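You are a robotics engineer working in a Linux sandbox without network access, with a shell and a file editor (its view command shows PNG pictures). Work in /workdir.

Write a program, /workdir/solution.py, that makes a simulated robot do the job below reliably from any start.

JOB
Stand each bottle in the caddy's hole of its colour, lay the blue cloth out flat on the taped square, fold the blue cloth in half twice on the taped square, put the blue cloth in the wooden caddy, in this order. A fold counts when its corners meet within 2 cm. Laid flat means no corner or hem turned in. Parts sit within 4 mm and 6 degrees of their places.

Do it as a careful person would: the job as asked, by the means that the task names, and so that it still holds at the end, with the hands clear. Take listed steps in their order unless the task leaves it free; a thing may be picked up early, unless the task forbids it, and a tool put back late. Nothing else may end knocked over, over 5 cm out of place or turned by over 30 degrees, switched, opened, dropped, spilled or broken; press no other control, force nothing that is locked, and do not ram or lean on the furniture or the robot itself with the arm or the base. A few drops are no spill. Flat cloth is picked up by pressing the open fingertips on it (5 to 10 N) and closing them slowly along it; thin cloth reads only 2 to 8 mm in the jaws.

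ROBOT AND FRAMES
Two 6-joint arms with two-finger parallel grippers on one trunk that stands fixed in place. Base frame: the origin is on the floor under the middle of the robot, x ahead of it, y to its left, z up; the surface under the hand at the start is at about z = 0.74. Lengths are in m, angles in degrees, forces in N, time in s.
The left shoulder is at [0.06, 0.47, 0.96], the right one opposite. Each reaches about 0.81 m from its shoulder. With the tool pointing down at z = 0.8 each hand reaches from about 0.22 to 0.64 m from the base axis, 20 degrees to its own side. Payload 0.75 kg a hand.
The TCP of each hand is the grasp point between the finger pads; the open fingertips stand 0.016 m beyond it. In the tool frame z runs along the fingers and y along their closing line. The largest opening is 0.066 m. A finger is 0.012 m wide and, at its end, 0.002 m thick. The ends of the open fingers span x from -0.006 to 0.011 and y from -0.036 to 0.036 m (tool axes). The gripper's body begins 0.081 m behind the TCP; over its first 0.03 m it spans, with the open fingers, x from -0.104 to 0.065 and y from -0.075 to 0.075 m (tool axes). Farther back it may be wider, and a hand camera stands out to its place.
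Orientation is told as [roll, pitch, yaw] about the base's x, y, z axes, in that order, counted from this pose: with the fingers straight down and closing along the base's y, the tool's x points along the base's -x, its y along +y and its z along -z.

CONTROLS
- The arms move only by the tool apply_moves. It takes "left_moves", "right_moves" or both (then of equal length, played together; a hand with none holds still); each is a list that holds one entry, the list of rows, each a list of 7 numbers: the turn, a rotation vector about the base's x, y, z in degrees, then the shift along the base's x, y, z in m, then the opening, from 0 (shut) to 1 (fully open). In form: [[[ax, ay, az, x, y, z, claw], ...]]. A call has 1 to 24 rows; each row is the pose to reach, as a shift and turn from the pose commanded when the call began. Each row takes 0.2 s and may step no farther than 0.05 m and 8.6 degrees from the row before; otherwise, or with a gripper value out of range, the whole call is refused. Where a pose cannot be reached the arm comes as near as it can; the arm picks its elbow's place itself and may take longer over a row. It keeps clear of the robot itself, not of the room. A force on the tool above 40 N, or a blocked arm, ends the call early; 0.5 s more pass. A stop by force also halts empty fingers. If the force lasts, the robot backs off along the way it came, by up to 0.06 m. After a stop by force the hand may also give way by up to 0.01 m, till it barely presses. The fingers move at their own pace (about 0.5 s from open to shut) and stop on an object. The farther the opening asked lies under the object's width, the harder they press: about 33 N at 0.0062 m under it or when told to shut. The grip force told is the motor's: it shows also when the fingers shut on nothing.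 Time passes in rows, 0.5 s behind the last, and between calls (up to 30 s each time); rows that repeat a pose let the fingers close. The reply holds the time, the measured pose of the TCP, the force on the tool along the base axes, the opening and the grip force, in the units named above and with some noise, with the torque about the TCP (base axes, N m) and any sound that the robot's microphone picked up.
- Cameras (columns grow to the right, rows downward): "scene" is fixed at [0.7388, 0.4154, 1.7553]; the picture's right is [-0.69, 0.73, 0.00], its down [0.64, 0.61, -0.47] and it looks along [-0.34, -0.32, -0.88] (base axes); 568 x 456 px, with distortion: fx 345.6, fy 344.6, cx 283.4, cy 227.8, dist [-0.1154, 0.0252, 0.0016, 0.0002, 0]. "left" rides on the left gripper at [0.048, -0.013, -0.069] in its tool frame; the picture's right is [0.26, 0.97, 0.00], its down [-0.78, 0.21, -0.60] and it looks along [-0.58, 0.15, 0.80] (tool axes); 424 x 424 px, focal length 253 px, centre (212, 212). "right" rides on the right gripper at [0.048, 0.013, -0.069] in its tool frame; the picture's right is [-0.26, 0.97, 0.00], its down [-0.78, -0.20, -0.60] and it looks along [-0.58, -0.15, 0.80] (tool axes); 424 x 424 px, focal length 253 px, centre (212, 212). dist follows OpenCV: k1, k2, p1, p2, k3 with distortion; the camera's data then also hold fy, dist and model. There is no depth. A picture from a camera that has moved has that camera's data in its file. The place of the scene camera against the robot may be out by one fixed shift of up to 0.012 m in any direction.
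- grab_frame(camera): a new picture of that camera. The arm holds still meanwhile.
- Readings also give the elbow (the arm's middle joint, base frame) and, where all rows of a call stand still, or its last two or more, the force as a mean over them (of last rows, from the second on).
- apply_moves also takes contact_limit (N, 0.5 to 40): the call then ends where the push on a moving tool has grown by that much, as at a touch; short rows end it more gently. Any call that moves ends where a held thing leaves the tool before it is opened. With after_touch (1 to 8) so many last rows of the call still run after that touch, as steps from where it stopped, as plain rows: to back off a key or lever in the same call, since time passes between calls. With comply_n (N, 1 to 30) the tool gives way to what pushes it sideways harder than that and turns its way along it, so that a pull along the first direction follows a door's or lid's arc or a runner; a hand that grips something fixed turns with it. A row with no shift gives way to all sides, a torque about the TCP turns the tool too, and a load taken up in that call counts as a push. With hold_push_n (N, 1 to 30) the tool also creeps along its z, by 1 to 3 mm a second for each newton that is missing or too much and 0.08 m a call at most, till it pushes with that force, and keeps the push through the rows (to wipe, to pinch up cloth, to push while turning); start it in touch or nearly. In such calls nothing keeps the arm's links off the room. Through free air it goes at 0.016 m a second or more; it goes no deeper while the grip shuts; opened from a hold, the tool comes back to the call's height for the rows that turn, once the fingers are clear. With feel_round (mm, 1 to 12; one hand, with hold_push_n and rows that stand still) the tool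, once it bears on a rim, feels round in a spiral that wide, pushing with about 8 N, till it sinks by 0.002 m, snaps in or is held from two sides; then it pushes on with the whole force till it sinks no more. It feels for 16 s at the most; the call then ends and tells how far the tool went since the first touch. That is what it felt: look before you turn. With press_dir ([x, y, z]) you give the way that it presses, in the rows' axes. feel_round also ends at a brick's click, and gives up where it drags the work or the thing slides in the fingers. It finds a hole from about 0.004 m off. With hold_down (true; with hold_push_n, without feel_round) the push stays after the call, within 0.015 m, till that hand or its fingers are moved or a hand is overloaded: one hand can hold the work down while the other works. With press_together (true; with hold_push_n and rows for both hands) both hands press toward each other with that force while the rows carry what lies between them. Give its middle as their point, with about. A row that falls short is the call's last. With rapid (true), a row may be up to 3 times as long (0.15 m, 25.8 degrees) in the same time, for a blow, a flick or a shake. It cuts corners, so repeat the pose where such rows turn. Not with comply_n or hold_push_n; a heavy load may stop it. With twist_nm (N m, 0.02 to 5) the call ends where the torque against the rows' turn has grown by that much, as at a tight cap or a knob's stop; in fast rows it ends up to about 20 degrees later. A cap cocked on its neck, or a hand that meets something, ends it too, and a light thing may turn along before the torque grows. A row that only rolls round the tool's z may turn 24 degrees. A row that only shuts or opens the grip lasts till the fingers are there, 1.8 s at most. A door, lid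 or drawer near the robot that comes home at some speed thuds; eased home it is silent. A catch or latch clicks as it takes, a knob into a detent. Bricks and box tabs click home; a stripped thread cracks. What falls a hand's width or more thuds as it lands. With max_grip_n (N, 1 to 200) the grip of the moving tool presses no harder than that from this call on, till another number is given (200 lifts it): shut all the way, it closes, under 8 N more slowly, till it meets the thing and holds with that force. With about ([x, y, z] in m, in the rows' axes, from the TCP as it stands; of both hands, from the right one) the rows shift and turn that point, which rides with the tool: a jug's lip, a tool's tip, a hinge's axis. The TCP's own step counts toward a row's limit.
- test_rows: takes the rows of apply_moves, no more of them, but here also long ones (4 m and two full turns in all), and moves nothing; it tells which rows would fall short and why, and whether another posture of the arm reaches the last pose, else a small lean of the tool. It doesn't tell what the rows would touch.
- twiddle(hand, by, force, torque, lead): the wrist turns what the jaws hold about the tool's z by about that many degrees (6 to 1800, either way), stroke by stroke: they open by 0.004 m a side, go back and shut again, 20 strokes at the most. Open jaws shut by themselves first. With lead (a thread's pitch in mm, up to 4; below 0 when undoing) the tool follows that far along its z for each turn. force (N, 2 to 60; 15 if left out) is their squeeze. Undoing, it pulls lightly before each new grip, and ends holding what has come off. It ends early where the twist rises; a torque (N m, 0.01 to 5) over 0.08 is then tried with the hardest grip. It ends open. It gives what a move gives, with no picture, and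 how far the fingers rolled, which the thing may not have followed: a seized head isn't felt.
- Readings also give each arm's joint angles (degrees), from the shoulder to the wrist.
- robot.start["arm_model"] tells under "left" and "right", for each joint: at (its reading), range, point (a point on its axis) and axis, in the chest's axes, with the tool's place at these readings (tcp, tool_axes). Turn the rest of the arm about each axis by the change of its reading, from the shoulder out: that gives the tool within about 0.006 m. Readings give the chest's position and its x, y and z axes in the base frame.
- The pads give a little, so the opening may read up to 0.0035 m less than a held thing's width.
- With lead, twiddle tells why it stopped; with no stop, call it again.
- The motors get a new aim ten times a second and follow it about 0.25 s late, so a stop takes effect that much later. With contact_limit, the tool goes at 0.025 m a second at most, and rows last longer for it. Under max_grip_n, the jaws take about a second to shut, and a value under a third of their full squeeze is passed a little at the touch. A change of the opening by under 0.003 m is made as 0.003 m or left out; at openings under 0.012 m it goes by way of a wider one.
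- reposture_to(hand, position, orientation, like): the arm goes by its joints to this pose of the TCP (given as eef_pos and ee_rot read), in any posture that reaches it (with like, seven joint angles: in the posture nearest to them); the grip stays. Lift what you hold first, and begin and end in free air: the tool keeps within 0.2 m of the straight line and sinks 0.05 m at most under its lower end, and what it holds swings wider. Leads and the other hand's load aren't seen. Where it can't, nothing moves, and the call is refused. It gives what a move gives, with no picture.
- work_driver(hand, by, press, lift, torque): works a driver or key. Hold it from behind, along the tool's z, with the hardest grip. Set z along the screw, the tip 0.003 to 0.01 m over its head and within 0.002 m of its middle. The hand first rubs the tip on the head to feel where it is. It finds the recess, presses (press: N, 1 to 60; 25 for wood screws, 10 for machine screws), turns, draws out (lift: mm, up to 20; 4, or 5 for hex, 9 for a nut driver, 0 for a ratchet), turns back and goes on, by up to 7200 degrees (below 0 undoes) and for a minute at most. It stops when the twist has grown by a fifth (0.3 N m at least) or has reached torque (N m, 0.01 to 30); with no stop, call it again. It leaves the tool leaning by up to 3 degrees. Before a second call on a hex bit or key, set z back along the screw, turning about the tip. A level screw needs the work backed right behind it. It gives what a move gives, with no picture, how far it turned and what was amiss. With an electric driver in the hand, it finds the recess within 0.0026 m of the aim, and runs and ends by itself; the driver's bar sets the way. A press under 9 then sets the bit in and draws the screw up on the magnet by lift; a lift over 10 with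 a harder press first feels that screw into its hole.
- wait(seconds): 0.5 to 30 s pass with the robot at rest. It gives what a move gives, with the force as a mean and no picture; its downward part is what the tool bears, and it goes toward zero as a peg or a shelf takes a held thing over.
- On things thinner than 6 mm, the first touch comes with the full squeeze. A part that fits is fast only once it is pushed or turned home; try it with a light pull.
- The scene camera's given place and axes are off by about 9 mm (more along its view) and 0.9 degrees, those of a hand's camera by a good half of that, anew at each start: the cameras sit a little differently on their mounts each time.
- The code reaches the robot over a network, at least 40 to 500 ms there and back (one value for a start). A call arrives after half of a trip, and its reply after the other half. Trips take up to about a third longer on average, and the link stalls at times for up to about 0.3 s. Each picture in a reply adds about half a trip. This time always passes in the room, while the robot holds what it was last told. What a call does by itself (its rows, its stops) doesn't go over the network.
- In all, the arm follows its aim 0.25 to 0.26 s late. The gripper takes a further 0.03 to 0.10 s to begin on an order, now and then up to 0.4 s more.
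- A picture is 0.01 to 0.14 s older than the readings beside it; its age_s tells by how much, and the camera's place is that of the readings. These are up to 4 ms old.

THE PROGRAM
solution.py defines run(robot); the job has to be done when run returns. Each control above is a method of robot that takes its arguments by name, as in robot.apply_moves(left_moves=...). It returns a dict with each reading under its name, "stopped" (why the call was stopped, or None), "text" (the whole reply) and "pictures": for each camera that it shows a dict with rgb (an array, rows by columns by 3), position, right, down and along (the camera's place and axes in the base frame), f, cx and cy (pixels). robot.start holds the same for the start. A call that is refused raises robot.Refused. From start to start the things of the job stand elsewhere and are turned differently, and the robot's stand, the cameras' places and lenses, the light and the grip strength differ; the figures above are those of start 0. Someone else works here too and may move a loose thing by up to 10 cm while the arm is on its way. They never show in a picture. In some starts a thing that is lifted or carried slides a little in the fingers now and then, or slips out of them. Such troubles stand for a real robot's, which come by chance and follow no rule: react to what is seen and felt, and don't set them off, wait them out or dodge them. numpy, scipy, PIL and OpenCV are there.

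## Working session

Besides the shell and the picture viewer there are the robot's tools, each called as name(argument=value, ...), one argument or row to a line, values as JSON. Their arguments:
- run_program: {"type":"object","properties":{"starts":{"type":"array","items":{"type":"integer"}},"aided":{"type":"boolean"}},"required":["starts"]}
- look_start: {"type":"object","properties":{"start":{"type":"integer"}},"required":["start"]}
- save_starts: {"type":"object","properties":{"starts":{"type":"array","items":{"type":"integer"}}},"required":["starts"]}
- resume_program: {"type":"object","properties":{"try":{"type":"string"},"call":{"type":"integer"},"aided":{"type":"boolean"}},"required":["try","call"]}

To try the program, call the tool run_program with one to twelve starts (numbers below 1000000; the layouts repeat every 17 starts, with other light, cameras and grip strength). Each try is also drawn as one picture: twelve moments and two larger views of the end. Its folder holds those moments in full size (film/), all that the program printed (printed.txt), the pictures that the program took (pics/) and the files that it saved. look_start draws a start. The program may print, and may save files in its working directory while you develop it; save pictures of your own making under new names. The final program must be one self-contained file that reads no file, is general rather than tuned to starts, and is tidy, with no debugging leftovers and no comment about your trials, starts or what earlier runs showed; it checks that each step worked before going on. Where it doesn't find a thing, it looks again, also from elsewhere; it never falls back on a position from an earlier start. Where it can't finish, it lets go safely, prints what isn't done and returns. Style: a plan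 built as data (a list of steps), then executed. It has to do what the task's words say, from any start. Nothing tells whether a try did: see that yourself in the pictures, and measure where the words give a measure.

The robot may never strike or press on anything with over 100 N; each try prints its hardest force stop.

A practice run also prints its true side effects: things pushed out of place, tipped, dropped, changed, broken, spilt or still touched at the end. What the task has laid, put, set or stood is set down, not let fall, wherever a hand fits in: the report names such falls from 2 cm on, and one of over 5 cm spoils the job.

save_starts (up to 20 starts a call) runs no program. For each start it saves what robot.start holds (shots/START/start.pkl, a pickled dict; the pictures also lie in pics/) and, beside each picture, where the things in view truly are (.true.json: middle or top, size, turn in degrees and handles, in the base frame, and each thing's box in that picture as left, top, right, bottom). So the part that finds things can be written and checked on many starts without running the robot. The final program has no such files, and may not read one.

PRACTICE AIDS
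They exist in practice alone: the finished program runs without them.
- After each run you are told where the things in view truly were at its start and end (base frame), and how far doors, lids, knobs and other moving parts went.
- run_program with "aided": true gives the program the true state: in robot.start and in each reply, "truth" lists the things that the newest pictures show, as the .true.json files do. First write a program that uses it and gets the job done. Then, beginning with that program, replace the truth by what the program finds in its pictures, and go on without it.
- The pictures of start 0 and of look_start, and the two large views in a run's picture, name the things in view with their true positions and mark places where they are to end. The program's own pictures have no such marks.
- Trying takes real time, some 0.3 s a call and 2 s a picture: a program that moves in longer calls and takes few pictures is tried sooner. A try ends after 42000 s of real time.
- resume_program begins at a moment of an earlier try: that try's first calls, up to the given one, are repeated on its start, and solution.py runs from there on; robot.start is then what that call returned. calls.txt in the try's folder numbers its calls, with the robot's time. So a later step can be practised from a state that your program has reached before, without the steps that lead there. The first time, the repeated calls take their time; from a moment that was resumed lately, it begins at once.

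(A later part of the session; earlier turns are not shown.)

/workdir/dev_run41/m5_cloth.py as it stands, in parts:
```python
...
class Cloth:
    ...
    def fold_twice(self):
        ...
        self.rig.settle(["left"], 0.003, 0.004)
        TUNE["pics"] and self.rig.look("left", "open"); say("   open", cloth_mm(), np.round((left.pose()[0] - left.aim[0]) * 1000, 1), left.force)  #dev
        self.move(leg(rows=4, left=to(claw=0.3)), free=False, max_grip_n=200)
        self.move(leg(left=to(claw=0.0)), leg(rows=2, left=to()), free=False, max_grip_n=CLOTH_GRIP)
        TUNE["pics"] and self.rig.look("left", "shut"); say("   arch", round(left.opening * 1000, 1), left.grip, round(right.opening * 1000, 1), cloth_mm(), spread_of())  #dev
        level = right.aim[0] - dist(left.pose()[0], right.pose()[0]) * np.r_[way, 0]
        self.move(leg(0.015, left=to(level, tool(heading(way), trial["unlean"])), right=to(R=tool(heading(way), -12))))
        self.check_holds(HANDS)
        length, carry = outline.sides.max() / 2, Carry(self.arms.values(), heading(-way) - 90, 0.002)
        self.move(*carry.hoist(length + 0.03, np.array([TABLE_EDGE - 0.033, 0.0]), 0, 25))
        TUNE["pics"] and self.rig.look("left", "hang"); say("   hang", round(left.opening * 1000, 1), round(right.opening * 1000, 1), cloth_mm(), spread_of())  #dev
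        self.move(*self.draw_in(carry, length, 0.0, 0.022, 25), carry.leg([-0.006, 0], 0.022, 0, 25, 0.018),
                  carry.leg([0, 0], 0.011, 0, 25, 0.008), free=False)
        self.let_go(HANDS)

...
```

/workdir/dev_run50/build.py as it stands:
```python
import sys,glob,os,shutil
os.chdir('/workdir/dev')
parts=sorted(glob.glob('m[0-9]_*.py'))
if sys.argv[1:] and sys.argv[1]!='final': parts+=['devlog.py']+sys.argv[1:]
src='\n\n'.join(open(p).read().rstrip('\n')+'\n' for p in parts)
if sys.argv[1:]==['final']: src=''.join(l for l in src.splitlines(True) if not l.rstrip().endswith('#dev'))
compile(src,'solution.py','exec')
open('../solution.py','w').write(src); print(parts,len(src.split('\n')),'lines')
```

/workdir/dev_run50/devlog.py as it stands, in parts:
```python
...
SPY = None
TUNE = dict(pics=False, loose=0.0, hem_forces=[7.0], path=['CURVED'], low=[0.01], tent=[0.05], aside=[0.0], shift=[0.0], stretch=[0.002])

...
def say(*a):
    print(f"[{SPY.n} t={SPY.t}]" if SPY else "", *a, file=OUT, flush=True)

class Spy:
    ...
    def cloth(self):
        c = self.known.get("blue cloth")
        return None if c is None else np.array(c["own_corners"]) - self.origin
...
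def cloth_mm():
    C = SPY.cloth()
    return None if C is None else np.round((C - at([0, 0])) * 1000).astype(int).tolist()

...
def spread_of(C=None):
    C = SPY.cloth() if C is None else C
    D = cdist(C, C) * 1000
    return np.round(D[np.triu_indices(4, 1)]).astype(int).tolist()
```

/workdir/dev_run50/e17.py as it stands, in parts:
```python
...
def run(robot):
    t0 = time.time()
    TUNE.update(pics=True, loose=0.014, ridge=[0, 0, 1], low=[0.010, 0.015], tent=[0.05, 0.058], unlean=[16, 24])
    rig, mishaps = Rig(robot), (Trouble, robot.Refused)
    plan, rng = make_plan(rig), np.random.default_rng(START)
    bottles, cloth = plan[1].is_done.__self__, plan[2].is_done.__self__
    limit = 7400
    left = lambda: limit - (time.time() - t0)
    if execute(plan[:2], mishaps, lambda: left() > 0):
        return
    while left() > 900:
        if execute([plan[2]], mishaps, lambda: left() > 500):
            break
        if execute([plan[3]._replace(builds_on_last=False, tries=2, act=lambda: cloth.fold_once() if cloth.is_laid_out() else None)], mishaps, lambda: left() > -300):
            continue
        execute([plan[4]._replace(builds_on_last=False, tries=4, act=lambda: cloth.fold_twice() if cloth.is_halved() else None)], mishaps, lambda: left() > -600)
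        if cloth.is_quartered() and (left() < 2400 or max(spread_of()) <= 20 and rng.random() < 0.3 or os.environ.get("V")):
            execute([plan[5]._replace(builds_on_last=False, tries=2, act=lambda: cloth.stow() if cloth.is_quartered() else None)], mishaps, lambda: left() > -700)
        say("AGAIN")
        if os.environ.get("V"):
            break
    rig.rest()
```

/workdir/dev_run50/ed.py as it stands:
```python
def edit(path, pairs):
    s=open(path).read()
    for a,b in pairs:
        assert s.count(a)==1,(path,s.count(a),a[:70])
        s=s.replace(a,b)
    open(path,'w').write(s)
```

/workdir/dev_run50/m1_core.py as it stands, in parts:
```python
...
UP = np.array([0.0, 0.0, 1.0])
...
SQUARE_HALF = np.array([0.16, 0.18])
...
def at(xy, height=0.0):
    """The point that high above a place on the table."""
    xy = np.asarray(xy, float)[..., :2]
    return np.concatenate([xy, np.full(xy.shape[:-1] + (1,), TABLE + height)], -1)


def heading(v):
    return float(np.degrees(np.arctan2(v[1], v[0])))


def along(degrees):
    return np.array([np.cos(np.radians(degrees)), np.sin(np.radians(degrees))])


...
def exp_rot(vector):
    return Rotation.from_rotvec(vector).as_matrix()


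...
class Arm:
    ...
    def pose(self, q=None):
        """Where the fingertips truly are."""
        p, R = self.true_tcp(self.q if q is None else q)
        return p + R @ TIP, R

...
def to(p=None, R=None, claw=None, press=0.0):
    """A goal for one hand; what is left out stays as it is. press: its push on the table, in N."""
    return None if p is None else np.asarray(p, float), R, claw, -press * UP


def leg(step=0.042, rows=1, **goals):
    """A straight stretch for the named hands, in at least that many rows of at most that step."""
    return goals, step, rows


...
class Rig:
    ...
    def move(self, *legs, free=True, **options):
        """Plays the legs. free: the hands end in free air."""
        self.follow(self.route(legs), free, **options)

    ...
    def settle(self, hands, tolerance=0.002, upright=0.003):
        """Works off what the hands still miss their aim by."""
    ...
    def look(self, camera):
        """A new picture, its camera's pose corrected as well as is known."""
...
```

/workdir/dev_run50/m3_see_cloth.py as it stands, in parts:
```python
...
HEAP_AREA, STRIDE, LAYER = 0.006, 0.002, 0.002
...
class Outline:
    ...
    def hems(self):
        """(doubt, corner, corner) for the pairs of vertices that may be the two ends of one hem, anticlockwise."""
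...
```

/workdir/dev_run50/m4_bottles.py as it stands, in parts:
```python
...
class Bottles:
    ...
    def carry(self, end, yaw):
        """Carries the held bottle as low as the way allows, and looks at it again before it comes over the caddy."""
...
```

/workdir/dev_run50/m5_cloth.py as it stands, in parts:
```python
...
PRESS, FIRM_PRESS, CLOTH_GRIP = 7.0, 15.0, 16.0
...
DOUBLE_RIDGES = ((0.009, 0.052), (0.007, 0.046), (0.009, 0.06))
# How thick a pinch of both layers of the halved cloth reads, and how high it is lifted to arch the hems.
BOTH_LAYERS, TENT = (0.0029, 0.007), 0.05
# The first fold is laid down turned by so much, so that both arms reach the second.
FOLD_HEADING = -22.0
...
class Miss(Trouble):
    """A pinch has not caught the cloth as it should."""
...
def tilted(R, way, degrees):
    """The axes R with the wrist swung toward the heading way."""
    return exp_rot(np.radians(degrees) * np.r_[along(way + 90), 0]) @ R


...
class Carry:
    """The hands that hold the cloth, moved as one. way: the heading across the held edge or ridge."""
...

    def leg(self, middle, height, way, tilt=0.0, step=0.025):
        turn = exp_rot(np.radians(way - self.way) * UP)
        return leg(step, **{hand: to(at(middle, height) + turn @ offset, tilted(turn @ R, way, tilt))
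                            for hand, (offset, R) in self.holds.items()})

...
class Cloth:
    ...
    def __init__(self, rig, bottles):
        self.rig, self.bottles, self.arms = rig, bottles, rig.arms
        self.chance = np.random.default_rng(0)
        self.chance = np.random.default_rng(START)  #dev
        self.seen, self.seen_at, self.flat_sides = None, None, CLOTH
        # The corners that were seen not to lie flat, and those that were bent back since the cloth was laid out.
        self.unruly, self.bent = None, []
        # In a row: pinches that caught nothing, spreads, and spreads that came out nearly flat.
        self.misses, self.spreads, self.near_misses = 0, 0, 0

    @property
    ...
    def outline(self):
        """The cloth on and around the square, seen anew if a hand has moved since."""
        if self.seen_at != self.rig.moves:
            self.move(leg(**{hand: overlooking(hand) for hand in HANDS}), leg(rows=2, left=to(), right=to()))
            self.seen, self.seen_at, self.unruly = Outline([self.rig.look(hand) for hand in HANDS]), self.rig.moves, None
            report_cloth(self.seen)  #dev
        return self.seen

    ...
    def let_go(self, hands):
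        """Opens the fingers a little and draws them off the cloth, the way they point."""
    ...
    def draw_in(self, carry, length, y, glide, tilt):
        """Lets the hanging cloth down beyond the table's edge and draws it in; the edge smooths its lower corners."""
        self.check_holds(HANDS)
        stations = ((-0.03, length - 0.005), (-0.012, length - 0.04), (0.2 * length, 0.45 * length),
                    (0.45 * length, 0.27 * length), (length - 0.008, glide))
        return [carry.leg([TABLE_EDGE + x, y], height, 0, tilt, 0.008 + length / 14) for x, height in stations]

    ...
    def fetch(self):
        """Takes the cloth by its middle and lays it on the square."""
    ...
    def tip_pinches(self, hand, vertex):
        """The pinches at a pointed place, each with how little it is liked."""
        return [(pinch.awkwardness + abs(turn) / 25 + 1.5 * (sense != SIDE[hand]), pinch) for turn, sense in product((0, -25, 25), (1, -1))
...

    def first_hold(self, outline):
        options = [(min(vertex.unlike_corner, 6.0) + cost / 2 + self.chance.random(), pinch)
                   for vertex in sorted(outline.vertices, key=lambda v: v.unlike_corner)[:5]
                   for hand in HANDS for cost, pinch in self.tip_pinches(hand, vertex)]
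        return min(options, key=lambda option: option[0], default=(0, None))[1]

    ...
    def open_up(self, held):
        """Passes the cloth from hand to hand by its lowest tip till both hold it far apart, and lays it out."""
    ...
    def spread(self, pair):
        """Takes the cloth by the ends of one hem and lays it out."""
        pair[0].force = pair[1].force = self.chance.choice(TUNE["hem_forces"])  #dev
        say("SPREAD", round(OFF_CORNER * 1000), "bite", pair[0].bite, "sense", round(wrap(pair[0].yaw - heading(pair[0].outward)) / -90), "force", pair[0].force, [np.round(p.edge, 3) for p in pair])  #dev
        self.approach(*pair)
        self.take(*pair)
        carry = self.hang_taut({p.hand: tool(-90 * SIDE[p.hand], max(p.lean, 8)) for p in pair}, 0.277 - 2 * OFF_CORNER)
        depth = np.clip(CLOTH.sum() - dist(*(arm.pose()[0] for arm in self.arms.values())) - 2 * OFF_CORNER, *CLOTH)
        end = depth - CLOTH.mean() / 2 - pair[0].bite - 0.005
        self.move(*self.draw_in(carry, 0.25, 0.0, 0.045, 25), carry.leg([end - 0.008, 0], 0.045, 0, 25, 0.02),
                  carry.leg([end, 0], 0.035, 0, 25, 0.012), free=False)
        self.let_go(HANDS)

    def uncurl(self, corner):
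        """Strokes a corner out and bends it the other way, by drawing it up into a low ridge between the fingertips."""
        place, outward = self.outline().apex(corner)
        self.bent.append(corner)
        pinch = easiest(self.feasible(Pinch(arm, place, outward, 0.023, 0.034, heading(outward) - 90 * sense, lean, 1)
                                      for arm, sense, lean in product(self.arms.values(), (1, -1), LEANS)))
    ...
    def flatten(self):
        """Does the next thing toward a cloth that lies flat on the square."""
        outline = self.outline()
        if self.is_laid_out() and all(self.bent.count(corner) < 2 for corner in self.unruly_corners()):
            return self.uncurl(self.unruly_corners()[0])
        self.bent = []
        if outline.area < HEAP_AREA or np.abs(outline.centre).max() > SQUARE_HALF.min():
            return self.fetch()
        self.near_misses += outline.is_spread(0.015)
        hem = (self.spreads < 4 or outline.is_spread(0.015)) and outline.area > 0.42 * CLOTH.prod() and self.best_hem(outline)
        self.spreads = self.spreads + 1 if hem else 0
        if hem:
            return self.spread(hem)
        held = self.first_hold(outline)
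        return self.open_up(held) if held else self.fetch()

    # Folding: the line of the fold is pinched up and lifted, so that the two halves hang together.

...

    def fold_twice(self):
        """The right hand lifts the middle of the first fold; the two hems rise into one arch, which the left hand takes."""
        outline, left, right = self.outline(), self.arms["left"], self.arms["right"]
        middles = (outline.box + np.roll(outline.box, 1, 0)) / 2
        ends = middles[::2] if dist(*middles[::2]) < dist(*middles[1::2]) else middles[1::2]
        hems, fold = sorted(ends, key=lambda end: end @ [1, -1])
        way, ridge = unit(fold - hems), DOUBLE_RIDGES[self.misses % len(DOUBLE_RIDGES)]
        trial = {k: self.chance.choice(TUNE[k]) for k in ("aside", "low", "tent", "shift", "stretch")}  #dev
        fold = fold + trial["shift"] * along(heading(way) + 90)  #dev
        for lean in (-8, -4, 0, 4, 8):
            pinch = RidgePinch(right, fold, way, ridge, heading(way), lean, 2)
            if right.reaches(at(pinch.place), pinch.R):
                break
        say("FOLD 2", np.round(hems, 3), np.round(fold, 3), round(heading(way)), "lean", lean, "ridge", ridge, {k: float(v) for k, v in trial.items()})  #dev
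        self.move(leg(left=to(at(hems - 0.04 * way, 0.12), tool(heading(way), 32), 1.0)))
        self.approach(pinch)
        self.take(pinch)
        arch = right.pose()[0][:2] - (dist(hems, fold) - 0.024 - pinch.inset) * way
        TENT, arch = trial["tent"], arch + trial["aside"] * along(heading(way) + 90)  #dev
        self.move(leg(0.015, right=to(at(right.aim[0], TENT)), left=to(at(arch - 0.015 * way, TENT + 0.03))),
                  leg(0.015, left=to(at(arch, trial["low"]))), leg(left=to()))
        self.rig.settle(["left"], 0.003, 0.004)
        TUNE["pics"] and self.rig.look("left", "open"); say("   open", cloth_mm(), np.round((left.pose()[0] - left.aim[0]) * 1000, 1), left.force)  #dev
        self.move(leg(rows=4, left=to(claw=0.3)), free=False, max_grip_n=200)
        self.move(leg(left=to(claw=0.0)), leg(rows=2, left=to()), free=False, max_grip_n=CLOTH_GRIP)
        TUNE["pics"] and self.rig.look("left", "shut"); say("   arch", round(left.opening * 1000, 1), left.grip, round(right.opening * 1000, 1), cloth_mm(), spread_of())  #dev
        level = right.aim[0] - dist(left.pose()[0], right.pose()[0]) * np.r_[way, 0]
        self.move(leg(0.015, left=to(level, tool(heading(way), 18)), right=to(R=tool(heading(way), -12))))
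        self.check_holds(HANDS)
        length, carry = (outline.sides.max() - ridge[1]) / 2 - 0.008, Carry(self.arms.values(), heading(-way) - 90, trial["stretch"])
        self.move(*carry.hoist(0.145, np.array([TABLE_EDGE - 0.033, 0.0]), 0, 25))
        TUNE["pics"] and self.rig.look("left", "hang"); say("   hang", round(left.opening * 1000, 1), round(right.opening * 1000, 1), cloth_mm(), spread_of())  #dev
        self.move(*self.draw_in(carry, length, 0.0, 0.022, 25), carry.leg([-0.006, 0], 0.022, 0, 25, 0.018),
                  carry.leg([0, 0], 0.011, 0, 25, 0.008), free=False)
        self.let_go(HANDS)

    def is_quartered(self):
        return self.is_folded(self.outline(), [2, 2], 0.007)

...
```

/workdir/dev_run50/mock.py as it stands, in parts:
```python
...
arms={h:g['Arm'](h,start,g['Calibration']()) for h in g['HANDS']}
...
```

```bash
cd /workdir/dev && python3 - <<'EOF'
from ed import edit
edit('m5_cloth.py',[
('''    def leg(self, middle, height, way, tilt=0.0, step=0.025):
        turn = exp_rot(np.radians(way - self.way) * UP)
        return leg(step, **{hand: to(at(middle, height) + turn @ offset, tilted(turn @ R, way, tilt))
''','''    def leg(self, middle, height, way, tilt=0.0, step=0.025, claw=None):
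        turn = exp_rot(np.radians(way - self.way) * UP)
        return leg(step, **{hand: to(at(middle, height) + turn @ offset, tilted(turn @ R, way, tilt), claw)
'''),
('''        # In a row: pinches that caught nothing, spreads, and spreads that came out nearly flat.
        self.misses, self.spreads, self.near_misses = 0, 0, 0
''','''        # In a row: pinches that caught nothing, attempts to open it up, spreads, and spreads that came out nearly flat.
        self.misses, self.openings, self.spreads, self.near_misses = 0, 0, 0, 0
'''),
('''        options = [(min(vertex.unlike_corner, 6.0) + cost / 2 + self.chance.random(), pinch)
                   for vertex in sorted(outline.vertices, key=lambda v: v.unlike_corner)[:5]
                   for hand in HANDS for cost, pinch in self.tip_pinches(hand, vertex)]
''','''        """The pinch at the likeliest corner; the more often that has led nowhere, the more is left to chance."""
        doubts = {vertex: min(vertex.unlike_corner, 6.0) + self.openings ** 2 * self.chance.random() for vertex in outline.vertices}
        options = [(doubts[vertex] + cost / 2 + self.chance.random(), pinch) for vertex in sorted(doubts, key=doubts.get)[:5]
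                   for hand in HANDS for cost, pinch in self.tip_pinches(hand, vertex)]
'''),
('''        self.move(*self.draw_in(carry, 0.25, 0.0, 0.045, 25), carry.leg([end - 0.008, 0], 0.045, 0, 25, 0.02),
                  carry.leg([end, 0], 0.035, 0, 25, 0.012), free=False)
        self.let_go(HANDS)
''','''        self.move(*self.draw_in(carry, 0.25, 0.0, 0.045, 25), carry.leg([end - 0.008, 0], 0.045, 0, 25, 0.02),
                  carry.leg([end, 0], 0.035, 0, 25, 0.012), free=False)
        say("   release", which := self.chance.choice(TUNE["release"]))  #dev
        if which == "still": return self.let_go(HANDS)  #dev
        say("   set", cloth_mm(), spread_of(), "tilt", [np.round(np.degrees(np.arcsin(self.arms[h].pose()[1][:2, 2]))).tolist() for h in HANDS])  #dev
        # The fingers open on their way ahead, or the pinched hem would fall back onto the cloth.
        self.move(carry.leg([end + 0.014, 0], 0.031, 0, 20, claw=0.35), carry.leg([end + 0.042, 0], 0.022, 0, 5, 0.016),
                  carry.leg([end + 0.042, 0], 0.09, 0, 0, 0.035), free=False)
'''),
('''        if outline.area < HEAP_AREA or np.abs(outline.centre).max() > SQUARE_HALF.min():
            return self.fetch()
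''','''        if outline.area < HEAP_AREA or np.abs(outline.centre).max() > SQUARE_HALF.min():
            return self.fetch()
'''),
('''        if hem:
            return self.spread(hem)
        held = self.first_hold(outline)
        return self.open_up(held) if held else self.fetch()
''','''        held = not hem and self.openings < 5 and self.first_hold(outline)
        self.openings = self.openings + 1 if held else 0
        return self.spread(hem) if hem else self.open_up(held) if held else self.fetch()
'''),
('''        trial = {k: self.chance.choice(TUNE[k]) for k in ("aside", "low", "tent", "shift", "stretch")}  #dev
        fold = fold + trial["shift"] * along(heading(way) + 90)  #dev
''','''        trial = {k: self.chance.choice(TUNE[k]) for k in ("aside", "shift")}  #dev
        fold = fold + trial["shift"] * along(heading(way) + 90)  #dev
'''),
('''        TENT, arch = trial["tent"], arch + trial["aside"] * along(heading(way) + 90)  #dev
        self.move(leg(0.015, right=to(at(right.aim[0], TENT)), left=to(at(arch - 0.015 * way, TENT + 0.03))),
                  leg(0.015, left=to(at(arch, trial["low"]))), leg(left=to()))
        self.rig.settle(["left"], 0.003, 0.004)
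        TUNE["pics"] and self.rig.look("left", "open"); say("   open", cloth_mm(), np.round((left.pose()[0] - left.aim[0]) * 1000, 1), left.force)  #dev
        self.move(leg(rows=4, left=to(claw=0.3)), free=False, max_grip_n=200)
        self.move(leg(left=to(claw=0.0)), leg(rows=2, left=to()), free=False, max_grip_n=CLOTH_GRIP)
        TUNE["pics"] and self.rig.look("left", "shut"); say("   arch", round(left.opening * 1000, 1), left.grip, round(right.opening * 1000, 1), cloth_mm(), spread_of())  #dev
''','''        arch = arch + trial["aside"] * along(heading(way) + 90)  #dev
        self.take_arch(arch, way)
'''),
('''    def fold_twice(self):
''','''    def take_arch(self, place, way):
        """The right hand lifts the fold till the hems arch, and the left hand shuts on both of them."""
        left, right = self.arms["left"], self.arms["right"]
        for tent, low in ARCHES:
            self.move(leg(0.015, right=to(at(right.aim[0], tent)), left=to(at(place - 0.015 * way, tent + 0.03))),
                      leg(0.015, left=to(at(place, low))), leg(left=to()))
            self.rig.settle(["left"], 0.003, 0.004)
            TUNE["pics"] and self.rig.look("left", "open"); say("   open", cloth_mm(), np.round((left.pose()[0] - left.aim[0]) * 1000, 1), left.force)  #dev
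            self.move(leg(rows=4, left=to(claw=0.3)), free=False, max_grip_n=200)
            self.move(leg(left=to(claw=0.0)), leg(rows=2, left=to()), free=False, max_grip_n=CLOTH_GRIP)
            TUNE["pics"] and self.rig.look("left", "shut"); say("   arch", round(left.opening * 1000, 1), left.grip, round(right.opening * 1000, 1), cloth_mm(), spread_of())  #dev
            if BOTH_LAYERS[0] < left.opening < BOTH_LAYERS[1]:
                return
            self.move(leg(rows=3, left=to(claw=1.0)), leg(left=to()), free=False, max_grip_n=200)
        raise Miss("the fingers have not caught both hems")

    def fold_twice(self):
'''),
('''Carry(self.arms.values(), heading(-way) - 90, trial["stretch"])''','''Carry(self.arms.values(), heading(-way) - 90, 0.002)'''),
('''# How thick a pinch of both layers of the halved cloth reads, and how high it is lifted to arch the hems.
BOTH_LAYERS, TENT = (0.0029, 0.007), 0.05
''','''# How thick a pinch of both layers of the halved cloth reads.
BOTH_LAYERS = (0.0029, 0.007)
# How high its fold is lifted to arch the hems, and how low the arch is taken; the second is tried after a miss.
ARCHES = ((0.05, 0.01), (0.058, 0.007))
'''),
])
edit('devlog.py',[("TUNE = dict(pics=False, loose=0.0, hem_forces=[7.0], path=['CURVED'], low=[0.01], tent=[0.05], aside=[0.0], shift=[0.0], stretch=[0.002])","TUNE = dict(pics=False, loose=0.0, hem_forces=[7.0], path=['CURVED'], aside=[0.0], shift=[0.0], release=['moving'])")])
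edit('e17.py',[("TUNE.update(pics=True, loose=0.014, ridge=[0, 0, 1], low=[0.010, 0.015], tent=[0.05, 0.058], unlean=[16, 24])","TUNE.update(pics=True, loose=0.014, shift=[-0.003, 0.0], aside=[-0.003, 0.0, 0.003], path=['CURVED', 'STRAIGHT'], release=['moving', 'moving', 'still'])"),
('''if cloth.is_quartered() and (left() < 2400 or max(spread_of()) <= 20 and rng.random() < 0.3 or os.environ.get("V")):''','''if cloth.is_quartered() and (left() < 2400 or max(spread_of()) <= 20 or os.environ.get("V")):''')])
EOF
grep -n "def eased" -A14 m1_core.py; grep -n "def to(" -A8 m1_core.py; python3 build.py e17.py && (time V=1 timeout 550 python3 mock.py 2>&1 | tail -40 | cut -c1-200)
```

```text
443:    def eased(self, p, R):
444-        """The axes R, tilted outward just as far as the arm's length needs."""
445-        across = np.r_[along(self.facing(p) - 90), 0]
446-
447-        def excess(angle):
448-            return self.overreach(p, exp_rot(across * angle) @ R)
449-
450-        if excess(0.0) <= 0:
451-            return R
452-        return exp_rot(across * (brentq(excess, 0.0, 1.0, xtol=1e-4) if excess(1.0) < 0 else 1.0)) @ R
453-
454-    def facing(self, p):
455-        return heading(np.asarray(p)[:2] - self.shoulder[:2])
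456-
457-    def yaw_of(self, p, R):
514:def to(p=None, R=None, claw=None, press=0.0):
515-    """A goal for one hand; what is left out stays as it is. press: its push on the table, in N."""
516-    return None if p is None else np.asarray(p, float), R, claw, -press * UP
517-
518-
519-def leg(step=0.042, rows=1, **goals):
520-    """A straight stretch for the named hands, in at least that many rows of at most that step."""
521-    return goals, step, rows
522-
['m1_core.py', 'm2_see_bottles.py', 'm3_see_cloth.py', 'm4_bottles.py', 'm5_cloth.py', 'm6_plan.py', 'devlog.py', 'e17.py'] 2377 lines
[291 t=433.6]    hold left op 3.5 grip 10 corners at [286, 292, 144, 131]
[292 t=433.6]    hold right op 3.5 grip 10 corners at [130, 145, 293, 286]
[295 t=445.5]    set [[-145, -134, 0], [124, -134, 0], [124, 134, 0], [-145, 134, 0]] [269, 380, 269, 269, 380, 269] tilt [[-18.0, -16.0], [-16.0, 24.0]]
[299 t=450.7] SURVEY open 0.31 [[-166, -123, 0], [-166, -123, 0], [-65, 128, 0], [-65, 128, 0]] area 0.49 [[130, 269], -22, [4, 4, 3, 3]]
[299 t=450.7]    excess [2, 1] [-4.6  1.1] fill 0.981 gaps [4. 4. 3. 3.]
[299 t=450.7] DONE fold the cloth in half
[299 t=450.7]    excess [2, 2] [ -3.9 134.2] fill 0.981 gaps [4. 4. 3. 3.]
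[299 t=450.7]    excess [2, 1] [-4.6  1.1] fill 0.981 gaps [4. 4. 3. 3.]
[299 t=450.7] FOLD 2 [-0.115  0.003] [ 0.004 -0.049] -22 lean -8 ridge (0.009, 0.052) {'aside': 0.0, 'shift': -0.003}
[302 t=458.3]    edge shift right [-0.001]
[303 t=460.4]       settle {'right': [0.5, 0.6, 1.2]}
[305 t=462.6] press {'right': 7.0} {'right': ([0.0, 0.0, 7.395954479455], np.float64(0.0012))}
[306 t=463.9] press {'right': 9.083236416436} {'right': ([0.0, 0.0, 9.58078203839727], np.float64(0.0012))}
[308 t=466.9]    shut right lean -8 op 3.5 grip 10 off [-7.4 -8.   1.2] slid [-1.7 -1.8] F 9.58078203839727 10.354577399814799
[310 t=468.2]    hold right op 3.5 grip 10 corners at [167, 167, 191, 191]
[311 t=471.5]       settle {'left': [-0.8, -0.6, 0.3]}
[312 t=471.5]    open [[-166, -123, 0], [-166, -123, 0], [-65, 128, 0], [-65, 128, 0]] [-0.8 -0.6  0.3] [0 0 0]
[315 t=474.7]    arch 3.5 10 3.5 [[-166, -123, 0], [-166, -123, 0], [-65, 128, 0], [-65, 128, 0]] [0, 270, 270, 270, 270, 0]
[318 t=480.7]    hang 3.5 3.5 [[-166, -123, 0], [-166, -123, 0], [-65, 128, 0], [-65, 128, 0]] [0, 270, 270, 270, 270, 0]
[320 t=487.7]    set [[-166, -123, 0], [-166, -123, 0], [-65, 128, 0], [-65, 128, 0]] [0, 270, 270, 270, 270, 0] tilt [[-24.0, -18.0], [-24.0, 13.0]]
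[325 t=497.0] SURVEY open 0.31 [[-119, -65, 0], [19, -65, 0], [19, 65, 0], [-119, 65, 0]] area 0.25 [[138, 128], 0, [2, 2, 2, 3]]
[325 t=497.0]    excess [2, 2] [-5.8  3.4] fill 0.985 gaps [2. 2. 2. 3.]
[325 t=497.0] DONE fold the cloth in half again
[325 t=497.0]    excess [2, 2] [-5.8  3.4] fill 0.985 gaps [2. 2. 2. 3.]
[325 t=497.0]    excess [2, 2] [-5.8  3.4] fill 0.985 gaps [2. 2. 2. 3.]
[325 t=497.0] STOW
[332 t=508.8]    vertex shift right [ 0.5 -1.1]
[333 t=510.9]       settle {'right': [0.1, 1.0, 1.1]}
[335 t=513.1] press {'right': 7.0} {'right': ([0.0, 0.0, 6.49981751235604], np.float64(0.0011))}
[336 t=514.4] press {'right': 9.800145990115167} {'right': ([0.0, 0.0, 8.78042161752852], np.float64(0.0011))}
[338 t=517.4]    shut right lean 0 op 3.5 grip 10 off [-7.4 -6.9  1.1] slid [-13.7  15.2] F 8.78042161752852 8.483528086933687
[340 t=518.5]    hold right op 3.5 grip 10 corners at [111, 42, 120, 158]
[340 t=518.5]    path STRAIGHT bite 0.034
[342 t=522.8]    hang [[-119, -65, 0], [19, -65, 0], [19, 65, 0], [-119, 65, 0]] [138, 190, 130, 130, 190, 138]
[343 t=527.1]    set [[-119, -65, 0], [19, -65, 0], [19, 65, 0], [-119, 65, 0]] [138, 190, 130, 130, 190, 138] tilt [[-21.0, 7.0]]
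[349 t=539.9] END [[-20, -415, 0], [110, -415, 0], [110, -285, 0], [-20, -285, 0]] [130, 184, 130, 130, 184, 130] (array([0.125, 0.122]), array([0.001, 0.001, 0.002, 0.001]))
[349 t=539.9]    excess [2, 2] [-12.2  -8.9] fill 0.988 gaps [1. 1. 2. 1.]
[349 t=539.9] DONE put the cloth in the caddy
[349 t=539.9] AGAIN
[350 t=542.6] real seconds 55
real	0m56.169s
user	0m53.849s
sys	0m2.147s
```

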